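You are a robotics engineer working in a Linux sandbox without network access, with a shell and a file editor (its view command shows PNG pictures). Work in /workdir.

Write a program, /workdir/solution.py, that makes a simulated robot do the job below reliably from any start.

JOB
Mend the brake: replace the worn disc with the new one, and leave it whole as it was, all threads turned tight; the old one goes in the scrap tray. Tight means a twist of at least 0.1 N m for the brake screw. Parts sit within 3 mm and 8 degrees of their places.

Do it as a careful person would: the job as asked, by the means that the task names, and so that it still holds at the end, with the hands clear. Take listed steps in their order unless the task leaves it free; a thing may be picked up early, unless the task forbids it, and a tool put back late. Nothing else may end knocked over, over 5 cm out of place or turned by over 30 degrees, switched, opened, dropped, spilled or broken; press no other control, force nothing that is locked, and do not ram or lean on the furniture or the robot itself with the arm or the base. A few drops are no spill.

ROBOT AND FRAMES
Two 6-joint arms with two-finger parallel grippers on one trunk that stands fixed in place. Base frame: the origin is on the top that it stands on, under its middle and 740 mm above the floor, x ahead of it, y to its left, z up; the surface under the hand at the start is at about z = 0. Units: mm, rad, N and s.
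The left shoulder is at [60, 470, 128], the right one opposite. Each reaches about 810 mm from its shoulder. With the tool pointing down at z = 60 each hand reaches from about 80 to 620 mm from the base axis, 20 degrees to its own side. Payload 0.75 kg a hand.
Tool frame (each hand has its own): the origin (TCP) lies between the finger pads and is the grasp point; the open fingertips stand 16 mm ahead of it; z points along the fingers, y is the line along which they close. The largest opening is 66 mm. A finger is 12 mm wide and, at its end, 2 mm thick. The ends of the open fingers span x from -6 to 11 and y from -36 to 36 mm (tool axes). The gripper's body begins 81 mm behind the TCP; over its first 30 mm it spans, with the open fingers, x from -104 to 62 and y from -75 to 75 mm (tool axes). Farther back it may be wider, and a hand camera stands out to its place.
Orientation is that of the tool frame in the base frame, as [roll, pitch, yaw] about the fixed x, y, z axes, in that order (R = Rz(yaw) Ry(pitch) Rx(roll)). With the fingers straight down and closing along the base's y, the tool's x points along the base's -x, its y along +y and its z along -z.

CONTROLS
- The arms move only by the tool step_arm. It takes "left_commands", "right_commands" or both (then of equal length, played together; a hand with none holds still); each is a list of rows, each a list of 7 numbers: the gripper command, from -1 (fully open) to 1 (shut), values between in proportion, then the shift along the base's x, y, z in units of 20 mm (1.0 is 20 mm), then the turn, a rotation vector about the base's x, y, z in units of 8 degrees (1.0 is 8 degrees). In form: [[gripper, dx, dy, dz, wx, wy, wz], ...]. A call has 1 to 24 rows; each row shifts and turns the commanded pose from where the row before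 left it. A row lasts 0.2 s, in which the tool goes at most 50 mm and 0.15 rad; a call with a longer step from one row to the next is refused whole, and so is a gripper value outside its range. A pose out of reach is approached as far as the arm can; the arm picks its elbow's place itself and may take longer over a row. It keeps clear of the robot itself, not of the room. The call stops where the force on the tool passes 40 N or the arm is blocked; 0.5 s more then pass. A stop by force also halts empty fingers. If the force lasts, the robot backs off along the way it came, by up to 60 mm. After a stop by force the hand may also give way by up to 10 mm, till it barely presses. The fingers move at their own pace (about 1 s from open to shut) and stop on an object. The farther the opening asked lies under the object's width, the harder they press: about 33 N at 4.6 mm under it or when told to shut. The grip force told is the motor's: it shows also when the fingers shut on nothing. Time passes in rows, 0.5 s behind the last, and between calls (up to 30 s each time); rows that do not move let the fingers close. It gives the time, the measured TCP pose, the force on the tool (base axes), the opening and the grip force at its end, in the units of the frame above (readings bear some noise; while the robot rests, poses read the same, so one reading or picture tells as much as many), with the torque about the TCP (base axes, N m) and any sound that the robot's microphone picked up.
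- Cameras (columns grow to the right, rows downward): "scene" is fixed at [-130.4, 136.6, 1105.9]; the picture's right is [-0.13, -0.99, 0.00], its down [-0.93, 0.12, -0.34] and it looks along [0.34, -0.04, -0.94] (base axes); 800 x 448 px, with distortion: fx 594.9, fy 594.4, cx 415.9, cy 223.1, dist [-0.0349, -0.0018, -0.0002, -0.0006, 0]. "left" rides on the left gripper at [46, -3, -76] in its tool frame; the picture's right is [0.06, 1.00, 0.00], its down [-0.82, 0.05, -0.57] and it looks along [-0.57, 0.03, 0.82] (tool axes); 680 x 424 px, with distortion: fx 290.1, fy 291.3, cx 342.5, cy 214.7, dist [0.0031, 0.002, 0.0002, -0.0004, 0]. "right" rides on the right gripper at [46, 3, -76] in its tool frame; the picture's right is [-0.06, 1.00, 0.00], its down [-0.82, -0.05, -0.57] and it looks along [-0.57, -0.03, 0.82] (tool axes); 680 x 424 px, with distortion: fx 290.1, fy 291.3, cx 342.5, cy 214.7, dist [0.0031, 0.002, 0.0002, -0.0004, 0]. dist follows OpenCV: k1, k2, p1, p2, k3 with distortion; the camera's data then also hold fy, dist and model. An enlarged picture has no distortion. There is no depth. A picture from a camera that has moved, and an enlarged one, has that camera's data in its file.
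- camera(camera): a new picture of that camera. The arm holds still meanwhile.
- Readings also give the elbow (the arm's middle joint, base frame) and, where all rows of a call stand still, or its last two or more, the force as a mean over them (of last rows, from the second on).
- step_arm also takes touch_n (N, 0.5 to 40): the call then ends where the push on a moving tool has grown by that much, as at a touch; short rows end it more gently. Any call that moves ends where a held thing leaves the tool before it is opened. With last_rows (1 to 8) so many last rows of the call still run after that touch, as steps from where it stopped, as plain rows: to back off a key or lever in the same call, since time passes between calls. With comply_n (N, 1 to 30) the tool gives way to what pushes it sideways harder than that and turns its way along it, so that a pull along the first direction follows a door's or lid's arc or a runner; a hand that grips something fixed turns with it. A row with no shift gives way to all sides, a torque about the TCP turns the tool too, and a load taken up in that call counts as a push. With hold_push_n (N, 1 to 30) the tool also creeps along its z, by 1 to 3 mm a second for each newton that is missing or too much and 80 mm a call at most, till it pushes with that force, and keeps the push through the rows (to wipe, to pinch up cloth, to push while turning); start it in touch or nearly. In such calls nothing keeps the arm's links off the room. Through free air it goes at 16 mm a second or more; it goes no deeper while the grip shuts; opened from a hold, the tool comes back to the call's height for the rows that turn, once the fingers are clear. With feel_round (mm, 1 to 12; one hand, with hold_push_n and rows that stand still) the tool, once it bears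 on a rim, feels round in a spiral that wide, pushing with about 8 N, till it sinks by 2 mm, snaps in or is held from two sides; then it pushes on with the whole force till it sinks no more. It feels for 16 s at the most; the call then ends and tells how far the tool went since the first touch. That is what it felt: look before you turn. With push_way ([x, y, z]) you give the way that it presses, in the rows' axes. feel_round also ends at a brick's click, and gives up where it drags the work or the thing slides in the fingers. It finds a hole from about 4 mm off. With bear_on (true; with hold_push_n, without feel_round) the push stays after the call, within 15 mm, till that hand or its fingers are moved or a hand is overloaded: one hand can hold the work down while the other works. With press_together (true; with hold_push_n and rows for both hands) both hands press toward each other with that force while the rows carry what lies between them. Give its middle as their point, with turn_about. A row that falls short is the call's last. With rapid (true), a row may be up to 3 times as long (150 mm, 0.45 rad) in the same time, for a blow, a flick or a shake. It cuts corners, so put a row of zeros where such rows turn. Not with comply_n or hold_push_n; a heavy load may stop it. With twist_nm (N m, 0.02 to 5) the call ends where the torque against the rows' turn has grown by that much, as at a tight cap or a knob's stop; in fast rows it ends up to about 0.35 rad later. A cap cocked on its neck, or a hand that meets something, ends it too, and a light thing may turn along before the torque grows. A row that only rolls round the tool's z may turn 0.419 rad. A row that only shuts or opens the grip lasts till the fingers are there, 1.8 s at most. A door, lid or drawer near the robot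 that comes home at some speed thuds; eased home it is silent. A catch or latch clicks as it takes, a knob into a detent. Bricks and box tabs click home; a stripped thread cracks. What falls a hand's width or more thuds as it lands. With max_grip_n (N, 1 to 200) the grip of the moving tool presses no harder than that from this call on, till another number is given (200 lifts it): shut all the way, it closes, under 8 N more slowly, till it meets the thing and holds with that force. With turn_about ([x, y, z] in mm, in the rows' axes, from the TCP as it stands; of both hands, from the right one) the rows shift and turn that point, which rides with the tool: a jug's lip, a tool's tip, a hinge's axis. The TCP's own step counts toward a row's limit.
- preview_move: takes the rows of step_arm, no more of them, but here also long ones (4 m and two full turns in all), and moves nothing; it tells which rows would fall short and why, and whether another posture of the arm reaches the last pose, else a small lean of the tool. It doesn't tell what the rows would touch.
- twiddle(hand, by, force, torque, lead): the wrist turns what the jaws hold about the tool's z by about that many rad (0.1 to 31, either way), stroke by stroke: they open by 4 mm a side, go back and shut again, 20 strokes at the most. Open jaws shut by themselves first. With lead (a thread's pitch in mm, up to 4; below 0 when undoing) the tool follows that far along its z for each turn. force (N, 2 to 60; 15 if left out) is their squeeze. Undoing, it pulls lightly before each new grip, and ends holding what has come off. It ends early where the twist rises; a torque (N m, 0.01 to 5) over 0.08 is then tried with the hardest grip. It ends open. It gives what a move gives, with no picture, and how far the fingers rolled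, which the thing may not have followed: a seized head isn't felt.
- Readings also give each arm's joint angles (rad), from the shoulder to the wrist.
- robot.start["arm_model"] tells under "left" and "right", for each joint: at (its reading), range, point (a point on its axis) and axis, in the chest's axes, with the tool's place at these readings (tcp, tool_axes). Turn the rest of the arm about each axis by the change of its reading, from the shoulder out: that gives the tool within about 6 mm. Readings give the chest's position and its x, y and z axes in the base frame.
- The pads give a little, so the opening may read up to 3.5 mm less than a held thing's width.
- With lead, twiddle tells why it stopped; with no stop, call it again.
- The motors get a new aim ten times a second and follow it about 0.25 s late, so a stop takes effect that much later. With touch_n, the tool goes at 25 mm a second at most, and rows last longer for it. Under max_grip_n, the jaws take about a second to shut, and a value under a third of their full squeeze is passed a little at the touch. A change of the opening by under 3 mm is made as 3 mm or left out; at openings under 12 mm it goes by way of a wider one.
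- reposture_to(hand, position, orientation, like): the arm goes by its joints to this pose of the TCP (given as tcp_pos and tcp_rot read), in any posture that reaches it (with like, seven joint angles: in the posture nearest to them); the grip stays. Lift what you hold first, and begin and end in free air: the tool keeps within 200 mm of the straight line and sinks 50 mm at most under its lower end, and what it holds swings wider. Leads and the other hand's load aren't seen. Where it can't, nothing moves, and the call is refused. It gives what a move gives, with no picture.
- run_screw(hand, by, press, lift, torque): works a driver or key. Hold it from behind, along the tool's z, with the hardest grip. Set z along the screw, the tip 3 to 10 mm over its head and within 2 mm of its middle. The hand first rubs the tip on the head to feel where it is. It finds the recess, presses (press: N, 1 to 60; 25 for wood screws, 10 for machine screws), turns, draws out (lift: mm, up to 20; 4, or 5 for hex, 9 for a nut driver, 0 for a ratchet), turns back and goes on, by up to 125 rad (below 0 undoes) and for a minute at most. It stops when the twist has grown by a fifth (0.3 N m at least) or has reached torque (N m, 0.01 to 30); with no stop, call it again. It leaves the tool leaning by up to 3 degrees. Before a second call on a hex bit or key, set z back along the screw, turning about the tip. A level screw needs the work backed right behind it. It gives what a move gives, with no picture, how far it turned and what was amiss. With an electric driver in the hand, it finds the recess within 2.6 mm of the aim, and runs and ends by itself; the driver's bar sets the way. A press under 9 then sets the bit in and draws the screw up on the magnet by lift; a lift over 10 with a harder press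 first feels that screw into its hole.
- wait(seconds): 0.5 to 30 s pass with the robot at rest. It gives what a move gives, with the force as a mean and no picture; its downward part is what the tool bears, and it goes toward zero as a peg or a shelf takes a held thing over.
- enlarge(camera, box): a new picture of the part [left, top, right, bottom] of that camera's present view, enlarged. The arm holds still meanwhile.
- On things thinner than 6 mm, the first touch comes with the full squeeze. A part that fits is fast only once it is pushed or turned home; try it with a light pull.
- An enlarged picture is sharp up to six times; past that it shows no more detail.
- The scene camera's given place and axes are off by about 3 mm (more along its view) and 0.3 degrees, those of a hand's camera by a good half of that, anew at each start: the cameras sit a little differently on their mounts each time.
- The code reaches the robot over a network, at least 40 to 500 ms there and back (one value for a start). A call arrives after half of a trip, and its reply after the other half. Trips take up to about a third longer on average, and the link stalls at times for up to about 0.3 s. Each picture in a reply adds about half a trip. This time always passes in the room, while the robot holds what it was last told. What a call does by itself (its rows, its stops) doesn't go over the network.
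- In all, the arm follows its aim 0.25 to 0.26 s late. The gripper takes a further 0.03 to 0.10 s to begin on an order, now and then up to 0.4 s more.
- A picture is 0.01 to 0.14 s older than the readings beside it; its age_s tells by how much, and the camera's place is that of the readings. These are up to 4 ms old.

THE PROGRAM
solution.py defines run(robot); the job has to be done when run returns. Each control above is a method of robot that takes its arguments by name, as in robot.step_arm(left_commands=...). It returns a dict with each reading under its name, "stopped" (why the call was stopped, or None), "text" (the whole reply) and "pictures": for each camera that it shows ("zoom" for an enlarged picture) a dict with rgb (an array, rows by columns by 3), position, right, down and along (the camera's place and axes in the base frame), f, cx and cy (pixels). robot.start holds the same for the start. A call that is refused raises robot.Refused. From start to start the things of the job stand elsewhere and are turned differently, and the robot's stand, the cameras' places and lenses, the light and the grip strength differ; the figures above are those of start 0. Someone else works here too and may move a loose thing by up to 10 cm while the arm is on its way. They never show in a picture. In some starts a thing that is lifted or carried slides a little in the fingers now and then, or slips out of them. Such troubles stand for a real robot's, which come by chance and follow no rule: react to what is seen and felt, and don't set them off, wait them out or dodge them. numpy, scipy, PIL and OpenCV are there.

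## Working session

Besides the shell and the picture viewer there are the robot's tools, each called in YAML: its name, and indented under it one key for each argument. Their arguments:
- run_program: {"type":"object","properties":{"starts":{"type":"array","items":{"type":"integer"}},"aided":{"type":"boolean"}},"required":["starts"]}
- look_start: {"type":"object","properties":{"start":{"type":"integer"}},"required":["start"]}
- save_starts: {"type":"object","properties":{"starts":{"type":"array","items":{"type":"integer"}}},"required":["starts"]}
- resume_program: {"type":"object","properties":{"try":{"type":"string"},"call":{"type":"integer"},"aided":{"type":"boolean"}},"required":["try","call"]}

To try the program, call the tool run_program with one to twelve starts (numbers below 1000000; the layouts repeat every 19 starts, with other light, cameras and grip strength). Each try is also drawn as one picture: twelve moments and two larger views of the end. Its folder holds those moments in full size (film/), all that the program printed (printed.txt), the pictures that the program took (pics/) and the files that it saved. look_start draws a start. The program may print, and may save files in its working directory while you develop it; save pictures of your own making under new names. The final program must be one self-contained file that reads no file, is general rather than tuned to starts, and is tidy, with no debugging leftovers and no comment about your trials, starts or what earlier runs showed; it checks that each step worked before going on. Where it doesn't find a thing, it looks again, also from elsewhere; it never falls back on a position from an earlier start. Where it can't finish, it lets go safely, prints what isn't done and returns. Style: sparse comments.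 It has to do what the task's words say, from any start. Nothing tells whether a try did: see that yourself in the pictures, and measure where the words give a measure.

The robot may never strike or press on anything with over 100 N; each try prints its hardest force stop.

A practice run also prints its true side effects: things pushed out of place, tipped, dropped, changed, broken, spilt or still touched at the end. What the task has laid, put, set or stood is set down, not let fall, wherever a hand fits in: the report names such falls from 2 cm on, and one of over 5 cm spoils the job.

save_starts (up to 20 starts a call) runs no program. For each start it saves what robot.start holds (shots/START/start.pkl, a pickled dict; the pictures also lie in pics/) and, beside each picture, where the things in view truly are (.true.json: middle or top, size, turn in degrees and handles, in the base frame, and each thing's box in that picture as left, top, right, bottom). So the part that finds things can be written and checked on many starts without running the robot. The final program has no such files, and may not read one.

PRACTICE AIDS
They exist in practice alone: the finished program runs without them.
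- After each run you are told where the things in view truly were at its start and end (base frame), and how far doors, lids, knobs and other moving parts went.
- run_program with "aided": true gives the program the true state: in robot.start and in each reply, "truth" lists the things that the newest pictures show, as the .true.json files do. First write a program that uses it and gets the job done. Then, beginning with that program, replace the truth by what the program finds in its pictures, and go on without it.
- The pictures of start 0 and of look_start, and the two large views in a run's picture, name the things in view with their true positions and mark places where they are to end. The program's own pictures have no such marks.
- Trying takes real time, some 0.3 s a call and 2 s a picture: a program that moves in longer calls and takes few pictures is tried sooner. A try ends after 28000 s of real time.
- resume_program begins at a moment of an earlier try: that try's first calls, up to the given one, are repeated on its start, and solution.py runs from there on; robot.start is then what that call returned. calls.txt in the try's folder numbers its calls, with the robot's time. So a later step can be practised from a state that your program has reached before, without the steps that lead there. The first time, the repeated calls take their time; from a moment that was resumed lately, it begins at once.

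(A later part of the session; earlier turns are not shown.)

```bash
cd /workdir; cat dev/arm.py dev/note.py dev/dbg.py
```

```text
# ---------------------------------------------------------------- arms

JOINTS = [0, 1, 3, 4, 5, 6]
FRICTION_BAND = np.array([6, 13, 5, 4, 3, 6]) * 1e-3
DROOP = np.array([0, -10, -6, 0, -2, 0]) * 1e-3
STIFFNESS = np.array([80, 220, 220, 20, 40, 10]) * 1e3  # N mm per rad
SWING = (-1.11, 1.334)  # beyond this the shoulder meets the trunk
OPEN = 66.0
TIP = 17.0  # the pads' reach ahead of the tool point
FINGERTIPS = np.array([0, 0, TIP])
UPPER, FORE, WRIST, KINK = 305.94, 300.0, 200.0, 0.1974  # link lengths; the upper arm's bend


class Failed(Exception):
    """A step did not work."""


def hand_pose(tip, yaw):
    """The tool pointing down with its fingertips at tip and its camera toward yaw."""
    return flat(*tip, yaw) @ pose(FINGERTIPS, np.diag([1.0, -1.0, -1.0]))


def leaning(point, toward, tilt, inset):
    """A hand that leans toward an azimuth about its closing line, with the camera on the high side
    (tilt > 0) or the low one. The fingers' lowest corner is level with point, inset past it."""
    way = np.array([np.cos(toward), np.sin(toward), 0])
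    R = rot(abs(tilt) * np.cross(UP, way)) @ hand_pose((0, 0, 0), toward + np.pi * (tilt >= 0))[:3, :3]
    return pose(point + inset * way - R @ (-1.8 if tilt >= 0 else 8.55, 0, TIP), R)


def tip_of(T):
    return apply(T, FINGERTIPS)


def finger_points(width, heights):
    """Points on the fingers' skin at some distances from their tips."""
    s = np.array(heights, float)[:, None]
    u, v = np.array([[0, .25, .5, .75, 1, 1, 1, .75, .5, .25, 0, 0], [0, 0, 0, 0, 0, .5, 1, 1, 1, 1, 1, .5]])
    x = (-1.8 - 0.33 * s) * (1 - u) + (8.55 + 0.2 * s) * u
    one = np.stack([x, width / 2 + np.minimum(1.65 + 0.45 * s, 32) * v, TIP - s + 0 * u], -1).reshape(-1, 3)
    return np.vstack([one, one * (1, -1, 1)])


BODY_POINTS = np.array([(x, y, z) for x in np.linspace(-104, 62, 9) for y in np.linspace(-75, 75, 9) for z in (-81, -111)])


def finger_edges(width):
    line = np.array([[-10.4, 2.5, -9], [-1.8, 0, 16], [8.55, 0, 16], [8.55, 1.65, 16], [13.5, 12.6, -9]])
    return [Rim("finger", (line + (0, width / 2, 0)) * (1, side, 1), closed=False) for side in (1, -1)]


def finger_bulk(width):
    corners = np.array([[-1.9, -0.2, 16.2], [8.7, -0.2, 16.2], [8.7, 1.9, 16.2], [-1.9, 1.9, 16.2],
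                        [-20, 3, -45], [21, 3, -45], [21, 30, -45], [-20, 30, -45]])
    root = np.array([[x, y, z] for x in (-20, 22) for y in (3, 32) for z in (-36, -52)])
    return [Solid("finger", [(c + (0, width / 2, 0)) * (1, side, 1)]) for side in (1, -1) for c in (corners, root)]


def line(start, end, pace=35.0, turn=0.13):
    shift, v = end[:3, 3] - start[:3, 3], rotvec(end[:3, :3] @ start[:3, :3].T)
    if np.linalg.norm(shift) < 0.5 and np.linalg.norm(np.cross(v, start[:3, 2])) < 0.005:
        turn = 0.412
    n = int(max(1, np.ceil(np.linalg.norm(shift) / pace), np.ceil(np.linalg.norm(v) / turn)))
    return [pose(start[:3, 3] + shift * k / n, rot(v * k / n) @ start[:3, :3]) for k in range(1, n + 1)]


class Arm(Camera):
    """One arm. Poses given to it are true ones; offset holds what its readings miss."""

    def __init__(self, robot, side):
        super().__init__(robot, side)
        model = robot.start["arm_model"][side]
        chest = pose(robot.start["chest position"], Rotation.from_matrix(np.transpose(robot.start["chest axes"])).as_matrix())
        self.zero = np.array(model["at"])[JOINTS]
        self.limits = np.array(model["range"])[JOINTS] + (0.01, -0.01)
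        self.limits[0] = SWING
        self.points = apply(chest, np.array(model["point"])[JOINTS])
        self.axes = unit(np.array(model["axis"])[JOINTS]) @ chest[:3, :3].T
        self.home = chest @ pose(model["tcp"], Rotation.from_matrix(np.transpose(model["tool_axes"])).as_matrix())
        self.spin = np.sign(self.axes[5] @ self.home[:3, 2])
        self.offset = np.zeros(6)
        self.bias = DROOP.copy()
        self.opening = OPEN
        self.focus = FINGERTIPS
        self.load, self.hold = None, None  # the thing in the hand, and its pose there
        self.take(robot.start)
        self.aim = self.read
        self.rest = hand_pose((280, 0.96 * self.points[0, 1], 310), np.pi)
        self.calibrate()

    def forward(self, q, jacobian=False):
        T, points, axes = np.eye(4), [], []
        for p, a, R in zip(self.points, self.axes, rot(self.axes * (q - self.zero)[:, None])):
            points.append(apply(T, p))
            axes.append(T[:3, :3] @ a)
            T = T @ pose(p - R @ p, R)
        T = T @ self.home
        if jacobian:
            return T, np.vstack([np.cross(axes, T[:3, 3] - np.array(points)).T, np.transpose(axes)])
        return T

    def command(self, q):
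        return self.forward(np.clip(q, *self.limits.T))

    def solve(self, T, q):
        q = np.array(q, float)
        for _ in range(40):
            now, J = self.forward(q, True)
            e = np.r_[T[:3, 3] - now[:3, 3], rotvec(T[:3, :3] @ now[:3, :3].T)]
            if np.abs(e).max() < 1e-5:
                break
            step = np.linalg.lstsq(J, e, rcond=None)[0]
            q += step * min(1.0, 0.4 / np.abs(step).max())
        return q

    def take(self, reply):
        self.reply, s = reply, self.side
        self.read = pose(reply[s + "_tcp_pos"], Rotation.from_euler("xyz", reply[s + "_tcp_rot"]).as_matrix())
        self.q = self.solve(self.read, np.array(reply[s + "_joint angles"])[JOINTS])
        self.width = reply[s + "_grip_width"]
        self.force = np.array(reply.get(s + "_mean force", reply[s + "_ft_force"]))
        self.twist = np.array(reply[s + "_torque"]) @ self.read[:3, 2]
        self.stopped = reply["stopped"]

    @property
    def true(self):
        return self.forward(self.q + self.offset)

    @property
    def tip(self):
        return tip_of(self.true)

    @property
    def eye(self):
        return self.true @ self.mount

    @property
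    def leverage(self):
        """How the working point and the tool's axes move with each joint."""
        T, J = self.forward(self.q + self.offset, True)
        J[:3] += np.cross(J[3:].T, T[:3, :3] @ self.focus).T
        return J

    def correct(self, T):
        self.offset = self.solve(T, self.q + self.offset) - self.q

    def joints_for(self, T):
        return self.solve(T, self.q + self.offset) - self.offset

    def reach(self, T, spare=0.0):
        """Joint readings for a pose, or None where it is too near the arm's limits."""
        x, y, h = T[:3, 3] - WRIST * T[:3, 2] - self.points[1]
        r, azimuth = np.hypot(x, y), np.arctan2(y, x)
        d, swing = np.hypot(r, h), self.axes[0, 2] * azimuth
        if not (SWING[0] + spare < swing - self.offset[0] < SWING[1] - spare and 150 < d < 592 - 300 * spare):
            return None
        upper = np.arctan2(r, h) - np.arccos((UPPER ** 2 + d * d - FORE ** 2) / (2 * UPPER * d))
        fore = np.arctan2(r, h) + np.arccos((FORE ** 2 + d * d - UPPER ** 2) / (2 * FORE * d))
        R = rot((0, -fore, 0)) @ rot((0, 0, -azimuth)) @ T[:3, :3]
        q = np.array([swing, upper - KINK, fore - upper + KINK, self.spin * np.arctan2(R[1, 2], R[0, 2]),
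                      np.arccos(np.clip(R[2, 2], -1, 1)), self.spin * np.arctan2(R[2, 1], -R[2, 0])]) - self.offset
        q[5] = wrap(q[5])
        free = np.all((np.abs(q - self.limits.mean(1)) < np.ptp(self.limits, axis=1) / 2 - 0.07 - spare)[1:])
        return q if free and q[4] > 0.27 + spare else None

    def stance(self, point, focus, roll=0.0, spare=0.02):
        """The most upright pose within reach that brings a point of the tool to a place."""
        for tilt in np.radians(np.arange(0, 40, 0.5)):
            for toward in np.radians(np.arange(0, 360, 10)):
                R = leaning(np.zeros(3), toward, tilt, 0)[:3, :3]
                T = pose(point - R @ focus, R)
                for q in (self.reach(T, spare), self.reach(rolled(T, 1), spare)):
                    if q is not None:
                        R = self.forward(np.r_[q[:5], roll * self.spin] + self.offset)[:3, :3]
                        return pose(point - R @ focus, R)
        raise Failed("a place is out of reach")

    def play(self, aims, **options):
        """Go through commanded poses, in as many rows as they need. False if that was cut short."""
        aims = [P for start, end in zip([self.aim] + aims, aims) for P in line(start, end, 48, 0.145)]
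        for first in range(0, len(aims), 24):
            rows = []
            for aim in aims[first:first + 24]:
                turn = np.degrees(rotvec(aim[:3, :3] @ self.aim[:3, :3].T)) / 8
                row = [1 - 2 * self.opening / OPEN, *(aim[:3, 3] - self.aim[:3, 3]) / 20, *turn]
                rows.append([round(float(x), 6) for x in row])
                self.aim = aim
            self.take(self.robot.step_arm(**{self.side + "_commands": rows}, **options))
            note(self)  # DEV
            if self.stopped:
                self.aim = self.read
            if self.load and self.width < self.load.narrowest:
                name, self.load = self.load.name, None
                raise Failed(f"the {name} slipped out of the hand")
            if self.stopped:
                return False
            if "out of reach" in self.reply["text"]:
                self.reposture(self.q + self.bias)
                return False
        return True

    def learn(self, change):
        self.bias = DROOP + np.clip(self.bias + change - DROOP, -0.025, 0.025)

    def move(self, T, pace=35.0, **options):
        q = self.joints_for(T)
        lead = FRICTION_BAND * np.clip((q - self.q) / 0.01, -1, 1) * 0.8
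        aims = line(self.aim, self.command(q + self.bias + lead), pace)
        before = self.q
        if not self.play(aims + aims[-1:] * (len(aims) > 1), **options):
            return False
        if not options:
            self.learn(np.clip(q - self.q, -0.015, 0.015) * 0.4 * (np.abs(q - before) > 0.03))
        return True

    def follow(self, poses, **options):
        """Go through close-set poses, leading each joint across its friction band."""
        aims, last = [self.aim], self.q + self.offset
        for T in poses:
            q = self.solve(T, last)
            lead = FRICTION_BAND * np.clip((q - last) / 0.004, -1, 1) * 0.7
            aims.append(self.command(q - self.offset + self.bias + lead))
            last = q
        return self.play(aims[1:] + aims[-1:], **options)

    def sink(self, by, **options):
        """Go down (or up) by the shoulder alone; friction keeps the other joints where they are."""
        free, lift = self.q + self.bias, np.eye(6)[1] / self.leverage[2, 1]
        start = free - np.sign(by * lift) * FRICTION_BAND
        return self.play([self.command(start - z * lift) for z in np.r_[np.linspace(0, by, 2 + int(abs(by) / 3)), by]], **options)

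    def reposture(self, q):
        """Go by the joints. This also fixes the commanded pose where it is not known."""
        q = np.clip(q, *(self.limits + (0.02, -0.02)).T)
        self.aim = self.forward(q)
        angles = Rotation.from_matrix(self.aim[:3, :3]).as_euler("xyz")
        self.take(self.robot.reposture_to(hand=self.side, position=self.aim[:3, 3].tolist(), orientation=angles.tolist(),
                                          like=np.insert(q, 2, 0).tolist()))

    def route(self, T, level):
        """Poses on the way to T by the joints, with the hand and its load kept above level."""
        load = [apply(self.hold, self.load.corners)] if self.load else []
        points = np.vstack([finger_points(self.opening, [0]), BODY_POINTS, *load])

        def lifted(P):
            return raised(P, max(0, level - apply(P, points)[:, 2].min()))

        first, last = self.joints_for(lifted(self.true)), self.reach(lifted(T), -0.03)
        if last is None:
            return None
        n = int(2 + np.abs(last - first)[:5].max() / 0.12 + abs(last - first)[5] / 0.5)
        return [(q, lifted(self.forward(q + self.offset))) for q in np.linspace(first, last, n)]

    def travel(self, T, level=135.0, pace=35.0):
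        route = self.route(T, level)
        if route is None:
            return False
        aims = [self.aim]
        for q, P in route:
            aims += line(aims[-1], self.command(self.solve(P, q + self.offset) - self.offset + self.bias), pace)
        return self.play(aims[1:] + aims[-1:]) and self.move(T, pace)

    def grip(self, opening, **options):
        self.opening = opening
        self.play([self.aim], **options)
        return self.width

    def miss(self, T):
        """How far the working point (mm) and the tool's axes (degrees) are from a pose."""
        now = self.true
        return apply(T, self.focus) - apply(now, self.focus), np.degrees(rotvec(T[:3, :3] @ now[:3, :3].T))

    def settle(self, T, across=0.6, along=1.0, angle=0.8, tries=14):
        """Bring the hand to a pose in free air, leading each joint across its friction band."""
        for n in range(tries):
            d, a = self.miss(T)
            slack = 1 + max(0, n - tries / 2) / tries * 2
            if np.hypot(*d[:2]) < across * slack and abs(d[2]) < along * slack and np.abs(a).max() < angle * slack:
                note(self, n, d, a)  # DEV
                return True
            scale = 1 / np.r_[across, across, along, np.radians([angle] * 3)]
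            J, e = self.leverage * scale[:, None], np.r_[d, np.radians(a)] * scale
            best = None
            for code in range(1, 64):
                used = [j for j in range(6) if code >> j & 1]
                step = np.linalg.lstsq(J[:, used], e, rcond=None)[0]
                cost = np.sum((J[:, used] @ step - e) ** 2) + np.sum((J[:, used] * 0.0015) ** 2)
                if best is None or cost < best[0]:
                    best = cost, used, step
            step = np.zeros(6)
            step[best[1]] = best[2]
            wanted, way = self.q + step, np.sign(step)
            push = self.command(wanted + self.bias + way * FRICTION_BAND)
            before = self.q
            if not self.play([push]) or np.linalg.norm(self.force) > 22:
                return False
            short = np.clip(wanted - self.q, -0.012, 0.012)
            stuck = (way != 0) & (np.abs(self.q - before) < 0.001)
            self.learn(np.where(way != 0, 0.5 * short + stuck * way * 0.001, 0.3 * short))
        note(self, "unsettled", *self.miss(T))  # DEV
        return False

    def picture(self, around=None, margin=1.15):
        view = super().picture(around, margin)
        view.blind = cv2.dilate(silhouette(view, self.true, finger_bulk(self.width)), np.ones((7, 7)))
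        return view

    def calibrate(self):
        """Find where the camera really sits from the outline of the open fingers."""
        T, share, _ = fit_pose([self.lens], finger_edges(self.width), self.read, (4, 4, 4, 0.01, 0.01, 0.01),
                               reaches=(24, 8, 2))
        self.mount = inv(T if share > 0.7 else self.read) @ self.lens.T


import pickle, json  # DEV
np.set_printoptions(precision=2, suppress=True, linewidth=170)  # DEV
VERBOSE = [0]; LOG = []
def note(arm, *a):
    if not a:
        LOG.append(dict(side=arm.side, t=arm.reply["clock"], aim=arm.solve(arm.aim, arm.q), q=arm.q, F=arm.force, M=np.array(arm.reply[arm.side+"_torque"]), J=arm.forward(arm.q, True)[1], tw=arm.twist, text=arm.reply["text"], w=arm.width, tip=arm.tip))
        extra = [l for l in arm.reply["text"].split("\n") if not l.startswith(("left_", "right_", "clock", "chest", "left joints allow", "right joints allow", "stops so far"))]
        if extra or arm.stopped:
            print("   !!", arm.reply["clock"], arm.stopped, [l for l in extra if arm.stopped is None or arm.stopped not in l])
    elif VERBOSE[0] or a[0] == "unsettled":
        print("   settle", *a, "bias", arm.bias * 1000)
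def show(arm, tag=""):
    print(tag, "t", arm.reply["clock"], "tip", arm.tip, "lean %.1f" % lean(arm.true), "F", arm.force, "tw %.2f" % arm.twist, "w", arm.width, arm.reply[arm.side + "_grasp_force"])
def truth(o, name):
    return [t for t in o["truth"] if t["name"] == name and "centre" in t]


LOGF = open("log.txt", "w")
def log(*a): print(*a, file=LOGF, flush=True)
def true_screw(S):
    s = [t for t in truth(TRUTH[0], "brake screw") if np.linalg.norm(t["centre"][:2] - S[:2]) < 22] if "truth" in TRUTH[0] else []
    return (s[0]["centre"], s[0]["yaw"], s[0].get("tilt")) if s else None
TRUTH = [None]
class Spy:
    def __init__(self, robot): self.r = robot; self.start = robot.start; TRUTH[0] = robot.start
    @property
    def _n(self): return self.r._n
    def __getattr__(self, k):
        f = getattr(self.r, k)
        def g(*a, **kw):
            o = f(*a, **kw)
            if o.get("truth"): TRUTH[0] = o
            return o
        return g

SKIP = ("robot", "reply", "lens", "load", "guesses", "body")
def things_of(job): return {k: v for k, v in job.__dict__.items() if isinstance(v, Thing)}
def save(name, job):
    state = {k: v for k, v in job.__dict__.items() if k not in ("robot", "arms", "scene") and not isinstance(v, Thing)}
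    arms = [({k: v for k, v in a.__dict__.items() if k not in SKIP}, [k for k, v in things_of(job).items() if v is a.load]) for a in job.arms]
    start = {k: v for k, v in job.robot.start.items()}
    pickle.dump((state, arms, {k: v.T for k, v in things_of(job).items()}, start), open(name + ".pkl", "wb"))
    print("saved", name, "at", job.robot._n - 1 + BASE[0], "t", max(a.reply["clock"] for a in job.arms))
BASE = [0]
def load(robot, path, call=0):
    state, arms, things, start = pickle.load(open("/workdir/runs/" + path + ".pkl", "rb")); BASE[0] = call
    now = robot.start; robot = Spy(robot); robot.start = start
    job = Job(robot); job.__dict__.update(state)
    for k, T in things.items(): getattr(job, k).T = T
    for a, (d, held) in zip(job.arms, arms):
        a.__dict__.update(d); a.reply = now; a.load = getattr(job, held[0]) if held else None
        if a.side + "_tcp_pos" in now: a.take(now)
    return job
```

```bash
cd /workdir; cat dev/models.py dev/bench.py
```

```text
# ---------------------------------------------------------------- things

PITCH = 34.0  # from the shaft to each screw
HEAD_TOP, THREAD = 103.0, 4.0
FRAME = [slab("base", 60, 50, 2, 12, 0.6), slab("body", 30, 30, 12, 66, 2, 0), slab("top", 45, 31, 66, 76, 0.6)]
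COVER = [Solid("plate", [lozenge(84), lozenge(92)]), Solid("flange", [lozenge(92), lozenge(98.5), lozenge(99, .5)]),
         drum("boss", 19, 99, 112, bevel=1), Rim("hole", circle(5.5, 112)),
         *(drum("head", 5.3, 99, 105, x, 1, 0.0) for x in (PITCH, -PITCH))]
HEAD = [drum("head", 5.3, 99, 103, bevel=1.1), Rim("top", circle(4.2, 103.05))]
STUDS = [drum("shaft", 4, 84, 104, bevel=0.8), Rim("end", circle(3.2, 104.05)),
         *(drum("post", 5.5, 76, 92, x, 0.8) for x in (PITCH, -PITCH)), *(Rim("top", circle(3.9, 92.05, x)) for x in (PITCH, -PITCH))]
HUB = [Solid("hub", [oblong(7, 7, 76), oblong(7, 7, 83.2), oblong(6.2, 6.2, 84)], 0), Rim("top", oblong(6.2, 6.2, 84.05))]
LINING = [drum("disc", 23, 76, 84), Rim("core", circle(14, 84.05))]
WHOLE = FRAME + LINING + COVER
DISC = [drum("disc", 23, -4, 4), Rim("core", circle(14, 4.05)), Rim("hole", oblong(7.4, 7.4, 4.05))]
TRAY = [Solid("tray", [rounded(62.3, 52.3, 7.5, z) for z in (0, 25.3)]),
        Rim("brim", rounded(62.3, 52.3, 7.5, 25.35)), Rim("inside", rounded(60.1, 50.1, 5.5, 25.35))]


def squarish(r, z, power=2.7):
    points = circle(1, 0, n=40)
    return points * r / (np.abs(points) ** power).sum(1, keepdims=True) ** (1 / power) + z * UP


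# The driver's frame: the origin at its tip, z toward its handle, x up as it lies.
DRIVER = [Solid("shaft", [circle(r, z, n=24) for z, r in ((0, 0.7), (3, 2.5), (6, 3), (103, 3))]),
          Solid("collar", [squarish(r, z) for z, r in ((101.8, 7), (104, 10.6), (107, 12), (111, 12.1), (117, 11.1))]),
          Solid("waist", [squarish(10.9, z) for z in (112, 130)], 0),
          Solid("grip", [squarish(r, z) for z, r in ((126.1, 11.8), (136, 13.5), (146, 14.75), (156, 15), (187, 15.1),
                                                     (195, 14.6), (199, 13.3), (202, 8.2), (203.6, 4))]),
          Rim("band", squarish(11.9, 126)), Rim("band", squarish(15.2, 186.8))]


def driver_guesses(view):
    """Poses in which the handle's blue collar, dark grip and blue end all fall on their colours."""
    blue, dark = colour_mask(view, "blue"), colour_mask(view, "dark")
    marks = [(z, blue) for z in (108, 114, 120, 191, 195, 199)] + [(z, dark & ~blue) for z in range(134, 184, 8)]
    for patch in patches(view, "blue", 30, 80, 2200):
        for at in (114, 195):
            poses = [flat(*patch[:2, 3], 24, yaw) @ pose((at, 0, 0), np.c_[UP, (0, 1, 0), (-1, 0, 0)])
                     for yaw in np.radians(np.arange(0, 360, 3))]
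            uv = view.pixels(np.vstack([apply(T, [(6, 0, z) for z, _ in marks]) for T in poses]))
            hits = [mask[round(v), round(u)] if seen else 0.4
                    for (u, v), seen, (_, mask) in zip(uv, view.inside(uv), marks * len(poses))]
            score = np.reshape(hits, (len(poses), -1)).mean(1)
            best = np.argmax(sum(np.roll(score, k) for k in range(-4, 5)))
            if score[best] > 0.6:
                yield poses[best]


class Thing:
    """Something to be found and handled; T is its pose as last seen."""

    def __init__(self, name, body, pivot, heights, spread, turns, guesses, least=0.6, narrowest=0.0):
        self.name, self.body, self.pivot, self.heights, self.spread = name, body, np.array(pivot, float), heights, spread
        self.turns, self.guesses, self.least, self.narrowest = turns, guesses, least, narrowest
        points = np.vstack([piece.points for piece in body])
        low, high = points.min(0), points.max(0)
        self.corners = np.array([np.where([k & 1, k & 2, k & 4], high, low) for k in range(8)])
        self.T = None

    @property
    def middle(self):
        return apply(self.T, self.pivot)

    def off(self, T, point):
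        return np.linalg.norm(apply(T, self.pivot) - point)

    def settled(self, T, eye):
        """T shifted along the line of sight to a height at which the thing can lie."""
        at = apply(T, self.pivot)
        return pose((at - eye) * (np.clip(at[2], *self.heights) - at[2]) / (at[2] - eye[2])) @ T

    def fit(self, view, guesses, reach, others=(), turns=(0,), doubt=1.0):
        """The thing's pose near one of the guesses, or None where the picture doesn't bear it out."""
        T, share, count = best_fit(locate(view, self.body, [spun(guess, self.pivot, turn) for turn in np.radians(turns)],
                                          np.multiply(self.spread, doubt), others, reach, self.pivot) for guess in guesses)
        log("  fit", self.name, "%.2f %d" % (share, count), apply(T, self.pivot), apply(T, self.pivot) - apply(guesses[0], self.pivot), np.degrees(rotvec(inv(guesses[0]) @ T)))  # DEV
        return T if share > self.least and count > 20 else None


class Part(Thing):
    """A flat part, gripped across its middle; foot is the height of its underside in its own frame."""

    def __init__(self, name, body, foot, span, ways, sides, turns, guesses):
        super().__init__(name, body, (0, 0, foot + 4), (4, 15), (8, 8, 6, 6, 6, 6), turns, guesses, 0.6, span - 10)
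        self.foot, self.span, self.seated = foot, span, False
        self.grips = []
        for toward, awkward in ways:
            for tilt in range(-52, 37, 4):
                H = leaning((foot + 1.5) * UP, np.radians(toward), np.radians(tilt), 5.2 - abs(tilt) / 12)
                for side in sides:
                    axis = pose((foot + 1.5) * UP) @ flat(0, 0, 0, np.radians(toward))
                    swung = axis @ pose(R=rot((np.radians(side), 0, 0))) @ inv(axis) @ H
                    self.grips.append((awkward + (tilt / 28) ** 2 - min(tilt, 0) / 30 + (side / 5) ** 2, raised(swung, 0.25 * abs(side))))
        self.grips.sort(key=lambda grip: grip[0])


def by_colour(kind, z, least, most, up=0.0):
    return lambda view: (raised(T, up) for T in patches(view, kind, z, least, most))


def block(T, top, a=0.0, b=0.0, r=0.0, x=0.0, y=0.0):
    """A rounded box that stands on the table, for keeping clear of things."""
    return (*apply(T, (x, y, 0))[:2], heading(T), a, b, r, top)


def gaps(points, blocks):
    """Distance of points (..., 3) from the nearest block."""
    x, y, yaw, a, b, r, top = np.array(blocks).T
    dx, dy = points[..., :1] - x, points[..., 1:2] - y
    u, v = np.abs(dx * np.cos(yaw) + dy * np.sin(yaw)) - a, np.abs(dy * np.cos(yaw) - dx * np.sin(yaw)) - b
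    side = np.hypot(np.maximum(u, 0), np.maximum(v, 0)) + np.minimum(np.maximum(u, v), 0) - r
    over = points[..., 2:] - top
    return (np.hypot(np.maximum(side, 0), np.maximum(over, 0)) + np.minimum(np.maximum(side, over), 0)).min(-1)


# ---------------------------------------------------------------- finding things

WORKSPACE = 430.0  # the things of the job lie within this distance of the trunk
LOOKOUTS = [(270, 230, 0), (270, 40, 0), (220, 330, 90), (140, 330, 150), (250, 150, -60)]  # x, outward, camera's azimuth


class Bench:
    """The arms, the cameras and what is known of the things on the table."""

    def __init__(self, robot):
        self.robot = robot
        self.arms = [Arm(robot, side) for side in ("left", "right")]
        self.scene = Camera(robot, "scene")
        self.motor = Thing("motor", WHOLE, (0, 0, 90), (90, 90), (8, 8, 8, 3, 3, 4), range(0, 180, 7),
                           by_colour("green", 103, 900, 7000), 0.65)
        self.driver = Thing("driver", DRIVER, (0, 0, 150), (15, 25), (8, 8, 8, 4, 4, 6), (0, -3, 3, -6, 6, -10, 10), driver_guesses, 0.45, 12)
        self.worn, self.new = (Part(name, DISC, -4, 46, [(a, 0) for a in range(0, 360, 10)], [0], range(0, 90, 10),
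                                    by_colour("orange", 12, 450, 3000, 10)) for name in ("worn disc", "new disc"))
        self.cover = Part("cover", COVER, 84, 50, [(a + b, (a / 25) ** 2) for a in range(-28, 29, 7) for b in (0, 180)], [0, -4, 4],
                          range(0, 180, 7), by_colour("green", 25, 900, 7000, -84))
        self.worn.seated = self.cover.seated = True
        self.tray = Thing("tray", TRAY, (0, 0, 25), (25, 25), (8, 8, 6, 2, 2, 6), range(0, 180, 7), by_colour("red", 18, 4000, 30000), 0.5)

    def spot(self, thing, camera, view):
        """Look closer at whatever may be the thing in a wide view."""
        last = np.array([150.0, 0, 0]) if thing.T is None else thing.middle
        guesses = sorted((T for T in thing.guesses(view) if thing.off(T, 0) < WORKSPACE), key=lambda T: thing.off(T, last))
        for _ in range(3):
            if not guesses:
                break
            place = apply(guesses[0], thing.pivot)
            here = [T for T in guesses if thing.off(T, place) < 45]
            guesses = [T for T in guesses if thing.off(T, place) >= 45]
            close = camera.picture(np.vstack([apply(T, thing.corners) for T in here]), 1.3)
            T = thing.fit(close, [T for T in thing.guesses(close) if thing.off(T, place) < 45] or here, 16, turns=thing.turns)
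            if T is not None:
                thing.T = thing.settled(T, close.T[:3, 3])
                return True
        return False

    def lookouts(self):
        yield self.scene
        for x, out, azimuth in LOOKOUTS:
            for arm in self.arms:
                side = np.sign(arm.rest[1, 3])
                if not arm.load and arm.travel(hand_pose((x, side * out, 250), side * np.radians(azimuth)), 200):
                    yield arm
                    self.park(arm)

    def find(self, *things):
        """Search with the fixed camera first, then with the hands' cameras from several places."""
        for camera in self.lookouts():
            view = camera.picture()
            things = [thing for thing in things if not self.spot(thing, camera, view)]
            if not things:
                if camera is not self.scene:
                    self.park(camera)
                return
        raise Failed("not found: " + ", ".join(thing.name for thing in things))

    def other(self, arm):
        return self.arms[arm is self.arms[0]]

    def park(self, arm):
        arm.travel(arm.rest)

    def sight(self, arm, reach=0, others=()):
        """Correct an arm's readings by how its camera sees the motor."""
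        M = self.motor.T
        view = arm.picture(apply(M, np.vstack([oblong(60, 50, 12), oblong(45, 31, 100)])), 1.05 + reach / 60)
        return self.align(arm, view, reach, others)

    def align(self, arm, view, reach, others=()):
        M = self.motor.T
        T = self.motor.fit(view, [M], reach, others, (0, -4, 4, -8, 8) if reach > 20 else (0,), 1.0 if reach > 5 else 0.2)
        if T is not None:
            arm.correct(M @ inv(T) @ arm.true)
            view.T = arm.eye
        return T is not None

    def survey(self):
        for arm in self.arms:
            arm.reposture(arm.reach(arm.rest))
        self.find(self.motor)
        self.motor.T = flat(*self.motor.middle[:2], 0, heading(self.motor.T))
        for arm in self.arms:
            for roll in (0.0, 1.2, -1.2):
                arm.travel(arm.stance(self.motor.middle + 22 * UP, np.array([0, 0, 110]), roll, 0.06))
                if self.sight(arm, 40):
                    break
            else:
                raise Failed("the motor is not seen from the hand")
            self.park(arm)
        self.find(self.driver, self.new, self.tray)
```

```bash
cd /workdir; cat dev/screws.py
```

```text
# ---------------------------------------------------------------- the driver

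ROLL = 2.9  # the wrist's travel either way in a stroke
ACROSS, ALONG = 119.0, 114.5  # where the two grips lie on the handle


def crosswise(depth, back=0.0, side=0.0):
    """A hand across the driver's waist, its fingertips depth past the axis, in the driver's frame."""
    R = rot((0, -back, 0)) @ np.c_[UP, (0, 1, 0), (-1, 0, 0)]
    return flat(0, 0, 0, side) @ pose((-depth, 0, ACROSS) - R @ (3.4, 0, TIP), R)


def room_beside(side):
    """The opening and depth with which the lower finger of a leaning hand clears the board and its rails."""
    sin, cos = np.sin(abs(side)), np.cos(side)
    opening = 35 - 5 * sin
    outer = opening / 2 + 1.65
    board = (14.5 - outer * sin) / cos
    rail = 11 * cos - 20.5 * sin + (20.5 * cos + 11 * sin - outer) / 0.45
    return opening, min(10.0, board, rail)


def lengthwise(turn):
    """A hand that holds the driver from behind, its fingertips against the collar."""
    return flat(0, 0, 0, turn) @ pose((0, 0, ALONG + TIP), np.diag([1.0, -1.0, -1.0]))


def swayed(D, widest):
    return [spun(D, (0, 0, 150), turn) for turn in np.radians(sorted(range(-widest, widest + 1, 3), key=abs))]


class Passing(Bench):
    """One hand picks the driver up across its waist; the other takes it over from behind, to turn it."""

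    def see_driver(self, arm, D, reach=0, slide=0, holder=None, views=None):
        """The driver's pose near D. Its bands look alike from behind, so fits start all along it."""
        views, pivot, body = views or [arm.picture()], self.driver.pivot, DRIVER
        if holder:
            body = DRIVER + [Solid("finger", [apply(inv(holder.hold), f.points)], 0) for f in finger_bulk(holder.width)]
        fits = []
        for reach, widest in ((reach, 9 * (reach > 15)), (reach + 8, 9), (reach + 20, 18)):
            near = locate(views[0], body, swayed(D, widest), self.driver.spread, (), reach, pivot)[0] if reach else D
            fits += [fit_pose(views, body, backed(near, z), (3, 3, 4, 2, 2, 6), (), (12, 6, 3, 2), pivot)
                     for z in np.arange(-slide, slide + 1, 3)]
            T, share, count = best_fit(fits)
            if share > 0.75:
                break
        log("  driver %.2f %d" % (share, count), len(fits), apply(inv(arm.true) @ T, [(0, 0, 0), (0, 0, 150)]).ravel(), "roll %.0f" % np.degrees(heading(inv(D) @ T)), "w", arm.width, arm.reply["clock"])  # DEV
        if share < 0.55 or count < 20:
            raise Failed("the driver is not where it should be")
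        return T

    def grip_driver(self, arm, D, H, opening, holder=None):
        """Close a hand across the driver from 70 mm off, looking on the way."""
        up = D[:3, 0]
        for back, reach, within in ((30, 25, 2.0), (0, 8, 1.0)):
            D = facing(self.see_driver(arm, D, reach, 0, holder), up)
            arm.opening = opening
            arm.move(backed(D @ H, back + 3), 20)
            arm.settle(backed(D @ H, back), within, within, 2.5, 6)
        if np.linalg.norm(arm.miss(D @ H)[0]) > 5 or not 19 < arm.grip(0) < 31:
            raise Failed("the driver was missed")
        arm.load, arm.hold = self.driver, inv(arm.true) @ D
        return D

    def pick_driver(self):
        D = facing(self.driver.T, UP)
        choices = [(abs(side) + 1.5 * back + 4 * (0.07 - spare) + np.linalg.norm(arm.rest[:3, 3] - D[:3, 3]) / 1000, arm, back, side)
                   for arm in self.arms for back in np.radians([0, 15, 30]) for side in np.radians(np.arange(-54, 55, 2))
                   for spare in (0.07, 0.02)
                   if all(arm.reach(backed(D @ crosswise(room_beside(side)[1], back, side), by), spare) is not None for by in (0, 70))]
        if not choices:
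            raise Failed("the driver is out of reach")
        _, arm, back, side = min(choices, key=lambda c: c[0])
        opening, depth = room_beside(side)
        H = crosswise(depth, back, side)
        log("pick", arm.side, np.degrees([back, side]), opening, depth)  # DEV
        arm.opening, arm.focus = OPEN, FINGERTIPS
        arm.travel(backed(D @ H, 70))
        D = self.grip_driver(arm, D, H, opening)
        self.rack = D, back, side, arm.offset
        arm.move(raised(arm.true, 40), 15)
        arm.hold = inv(arm.true) @ self.see_driver(arm, arm.true @ arm.hold)
        return arm

    def meeting(self, giver):
        """Where the driver is passed, with its x toward one arm and its handle toward the other; and that other's grip."""
        side = np.sign(giver.rest[1, 3])
        x, z = unit(np.array([[0, side, 1.0], [0, -side, 1.0]]))
        P = pose(np.array([235, 0, 260]) - 140 * z, np.c_[x, np.cross(z, x), z])
        return P, max((lengthwise(turn) for turn in (np.pi / 2, -np.pi / 2)), key=lambda K: (P @ K)[0, 0])

    def fetch_driver(self):
        giver = self.pick_driver()
        taker = self.other(giver)
        P, K = self.meeting(giver)
        giver.hold = facing(giver.hold, -UP)
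        giver.travel(P @ inv(giver.hold))
        P = facing(self.see_driver(giver, giver.true @ giver.hold), -giver.true[:3, 2])
        giver.hold = inv(giver.true) @ P
        taker.opening, taker.focus = 50, FINGERTIPS
        taker.travel(P @ K @ pose((25, 0, -130)), 250)
        for back, reach, within in ((85, 25, 2.0), (30, 8, 1.2), (3, 0, 1.0), (0, 0, 0.7)):
            P = self.see_driver(taker, P, reach, 9, giver)
            if back:
                taker.move(backed(P @ K, back + 3), 20)
            taker.settle(backed(P @ K, back), within, 1.5 * within, 1.5 * within, 6)
            taker.opening = 42
        if np.linalg.norm(taker.miss(P @ K)[0]) > 4 or not 19 < taker.grip(0) < 28:
            raise Failed("the driver was not taken over")
        taker.load, taker.hold, giver.load = self.driver, inv(taker.true) @ P, None
        giver.grip(48)
        giver.move(backed(giver.true, 55), 20)
        giver.travel(giver.rest, 200)
        taker.hold = inv(taker.true) @ self.see_driver(taker, taker.true @ taker.hold, 0, 6)
        return taker

    def return_driver(self, holder):
        arm = self.other(holder)
        _, back, side, _ = self.rack
        (P, K), H = self.meeting(arm), crosswise(room_beside(side)[1], back)
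        holder.focus = FINGERTIPS
        holder.travel(P @ K)
        P = facing(self.see_driver(holder, holder.true @ holder.hold), (holder.true @ inv(K))[:3, 0])
        holder.hold = inv(holder.true) @ P
        arm.opening, arm.focus = 48, FINGERTIPS
        arm.travel(backed(P @ H, 70), 220)
        self.grip_driver(arm, P, H, 38, holder)
        holder.load = None
        holder.grip(44)
        holder.move(backed(holder.true, 115), 25)
        holder.travel(holder.rest, 250)
        self.lay_driver(arm)

    def lay_driver(self, arm):
        D, back, side, offset = self.rack
        opening, depth = room_beside(side)
        H = crosswise(depth, back, side)
        arm.hold = facing(inv(arm.true) @ self.see_driver(arm, arm.true @ arm.hold), inv(H)[:3, 0])
        arm.offset = offset
        T = D @ inv(arm.hold)
        arm.travel(raised(T, 25))
        arm.settle(raised(T, 12), 1.5, 3, 1.5, 6)
        arm.follow([raised(T, z) for z in (8, 4, 0, -3)])
        log("  laid", *arm.miss(T), arm.force)  # DEV
        arm.load = None
        arm.grip(opening)
        arm.move(backed(arm.true, 45), 15)
        self.driver.T = self.see_driver(arm, D, 10)
        self.park(arm)


# ---------------------------------------------------------------- the screws

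PRESS = 15.0
TIGHT = 0.16  # N m, well over what the job asks


class Screwing(Passing):
    def head(self, end, rise=0.0):
        return apply(self.motor.T, (end * PITCH, 0, HEAD_TOP + rise))

    def watch_tip(self, arm, reach=0, slide=0):
        """See the driver in the hand and the motor behind it."""
        marks = np.vstack([apply(self.motor.T, oblong(55, 45, 76)), apply(arm.true @ arm.hold, (0, 0, 30))])
        close = arm.picture(marks, 1.1 + reach / 60)
        D = self.see_driver(arm, arm.true @ arm.hold, 0, slide, views=[close, arm.picture()] if slide else [close])
        arm.hold = inv(arm.true) @ D
        arm.focus = arm.hold[:3, 3]
        if not (self.align(arm, close, reach, [(D, DRIVER)]) or self.align(arm, close, reach + 21, [(D, DRIVER)])):
            raise Failed("the motor is not seen past the driver")
        return close

    def tip_from(self, arm, point):
        return apply(arm.true, arm.focus) - point

    def set_on(self, arm, head, way):
        arm.focus = arm.hold[:3, 3]
        arm.travel(arm.stance(head + 26 * UP, arm.focus, -way * ROLL), 122)
        self.watch_tip(arm, 25, 3)
        arm.move(arm.stance(head + 10 * UP, arm.focus, -way * ROLL))

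    def stroke(self, arm, head, way, **options):
        """Lower the bit by the shoulder alone, bring the wrist's axis over it, press, turn, draw out and turn back.

        True if the screw held against the turn with the bit in its head."""
        self.watch_tip(arm, 4)
        height = np.clip(self.tip_from(arm, head)[2], 5, 8)
        arm.settle(arm.stance(head + height * UP, arm.focus, arm.spin * arm.q[5]), 0.9, 2.5, 2.0, 6)
        log("hover tip", self.tip_from(arm, head), "lean %.1f" % lean(arm.true), arm.reply["clock"], arm.bias * 1000)  # DEV
        J, free, height = arm.leverage[:3], arm.q + arm.bias, self.tip_from(arm, head)[2]
        lift, push = np.eye(6)[1] / J[2, 1], J.T @ arm.true[:3, 2] / STIFFNESS
        shift = np.r_[np.linalg.solve(J[:, :3], arm.true[:3, :2] @ arm.focus[:2]), 0, 0, 0]
        touch = free - np.sign(lift) * FRICTION_BAND - (height + 2) * lift + 3 * push
        arm.play([arm.command(q) for q in ((free + touch) / 2, touch, touch)])
        log("   touch", self.tip_from(arm, head), arm.force)  # DEV
        firm = touch + np.where(lift, PRESS - np.clip(arm.force[2], 2, 20), PRESS - 5) * push
        firm += shift + FRICTION_BAND * np.clip(shift / 0.004, -1, 1) * (lift == 0)
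        last = way * arm.spin * ROLL
        rolls = np.interp(np.arange(1, 18), (0, 7, 17), (arm.q[5], -0.37 * last, last))
        arm.play([arm.command(q) for q in [firm] * 2 + [np.r_[firm[:5], r] for r in rolls]], **options)
        held = "torque" in (arm.stopped or "")
        log("TURNED tip", self.tip_from(arm, head), "F", arm.force, "tw %.2f" % arm.twist, "q6 %.2f" % arm.q[5], "w", arm.width, held, arm.reply["clock"])  # DEV
        if held:
            self.watch_tip(arm)
            held = np.hypot(*self.tip_from(arm, head)[:2]) < 2.5
            log("   seen", self.tip_from(arm, head), held, true_screw(head))  # DEV
        clear = max(2.5, self.tip_from(arm, head)[2] + 4.5)
        up = np.r_[free[:5], arm.q[5] - 0.06 * np.sign(last)] + np.sign(lift) * FRICTION_BAND + (clear + 2 - height) * lift
        for _ in range(4):
            arm.play([arm.command(up)] * 2)
            if self.tip_from(arm, head)[2] > clear:
                break
            up += 3 * lift
        log("   up", self.tip_from(arm, head), _)  # DEV
        arm.play([arm.command(np.r_[up[:5], r]) for r in np.linspace(up[5], -last, 2 + int(abs(up[5] + last) / 0.41))[1:]])
        return held

    def rise(self, arm, end):
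        """How far a screw's head stands over its seat, seen from aside."""
        away = unit((arm.points[0] - self.head(end)) * (1, 1, 0))
        arm.travel(arm.stance(self.head(end, 28) + 125 * away, arm.focus, np.sign(arm.spin * arm.q[5]) * np.pi / 2, 0.05), 122)
        D, M = arm.true @ arm.hold, self.motor.T
        view = arm.picture(apply(M, oblong(50, 36, 90)), 1.45)
        if not self.align(arm, view, 21, [(D, DRIVER)]):
            raise Failed("the motor is not seen past the driver")
        T, share, count = best_fit(fit_pose([view], HEAD, M @ flat(end * PITCH, 0, z), (0.2, 0.2, 2, 0.3, 0.3, 0.1), [(M, COVER[:3])],
                                            (6, 3, 2), (0, 0, HEAD_TOP)) for z in np.arange(0, 4.6, 0.75))
        log("RISE", apply(inv(M) @ T, (0, 0, 103)) - (end * PITCH, 0, 103), "%.2f" % share, count, true_screw(self.head(end)), arm.reply["clock"])  # DEV
        return T[2, 3]

    def undo(self, arm, end):
        rise, strokes, count = 0.0, 0, 5
        while strokes < 30:
            self.set_on(arm, self.head(end, rise), -1)
            for n in range(count):
                self.stroke(arm, self.head(end, min(THREAD, rise + 0.7 * n)), -1)
                log("      truth", true_screw(self.head(end)))  # DEV
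            if rise > 3.0:
                return
            strokes += count
            rise = self.rise(arm, end)
            count = int(np.clip(np.ceil((THREAD + 0.6 * np.sign(rise - 3.0) - rise) / max(rise / strokes, 0.3)), 1, 5))
        raise Failed("a screw does not come undone")

    def tighten(self, arm, end):
        rise = THREAD
        for _ in range(5):
            self.set_on(arm, self.head(end, rise), 1)
            held = any(self.stroke(arm, self.head(end, max(0, rise - 0.7 * n)), 1, twist_nm=TIGHT) for n in range(7))
            rise = self.rise(arm, end)
            if held and rise < 0.9:
                return
        raise Failed("a screw does not get tight")
```

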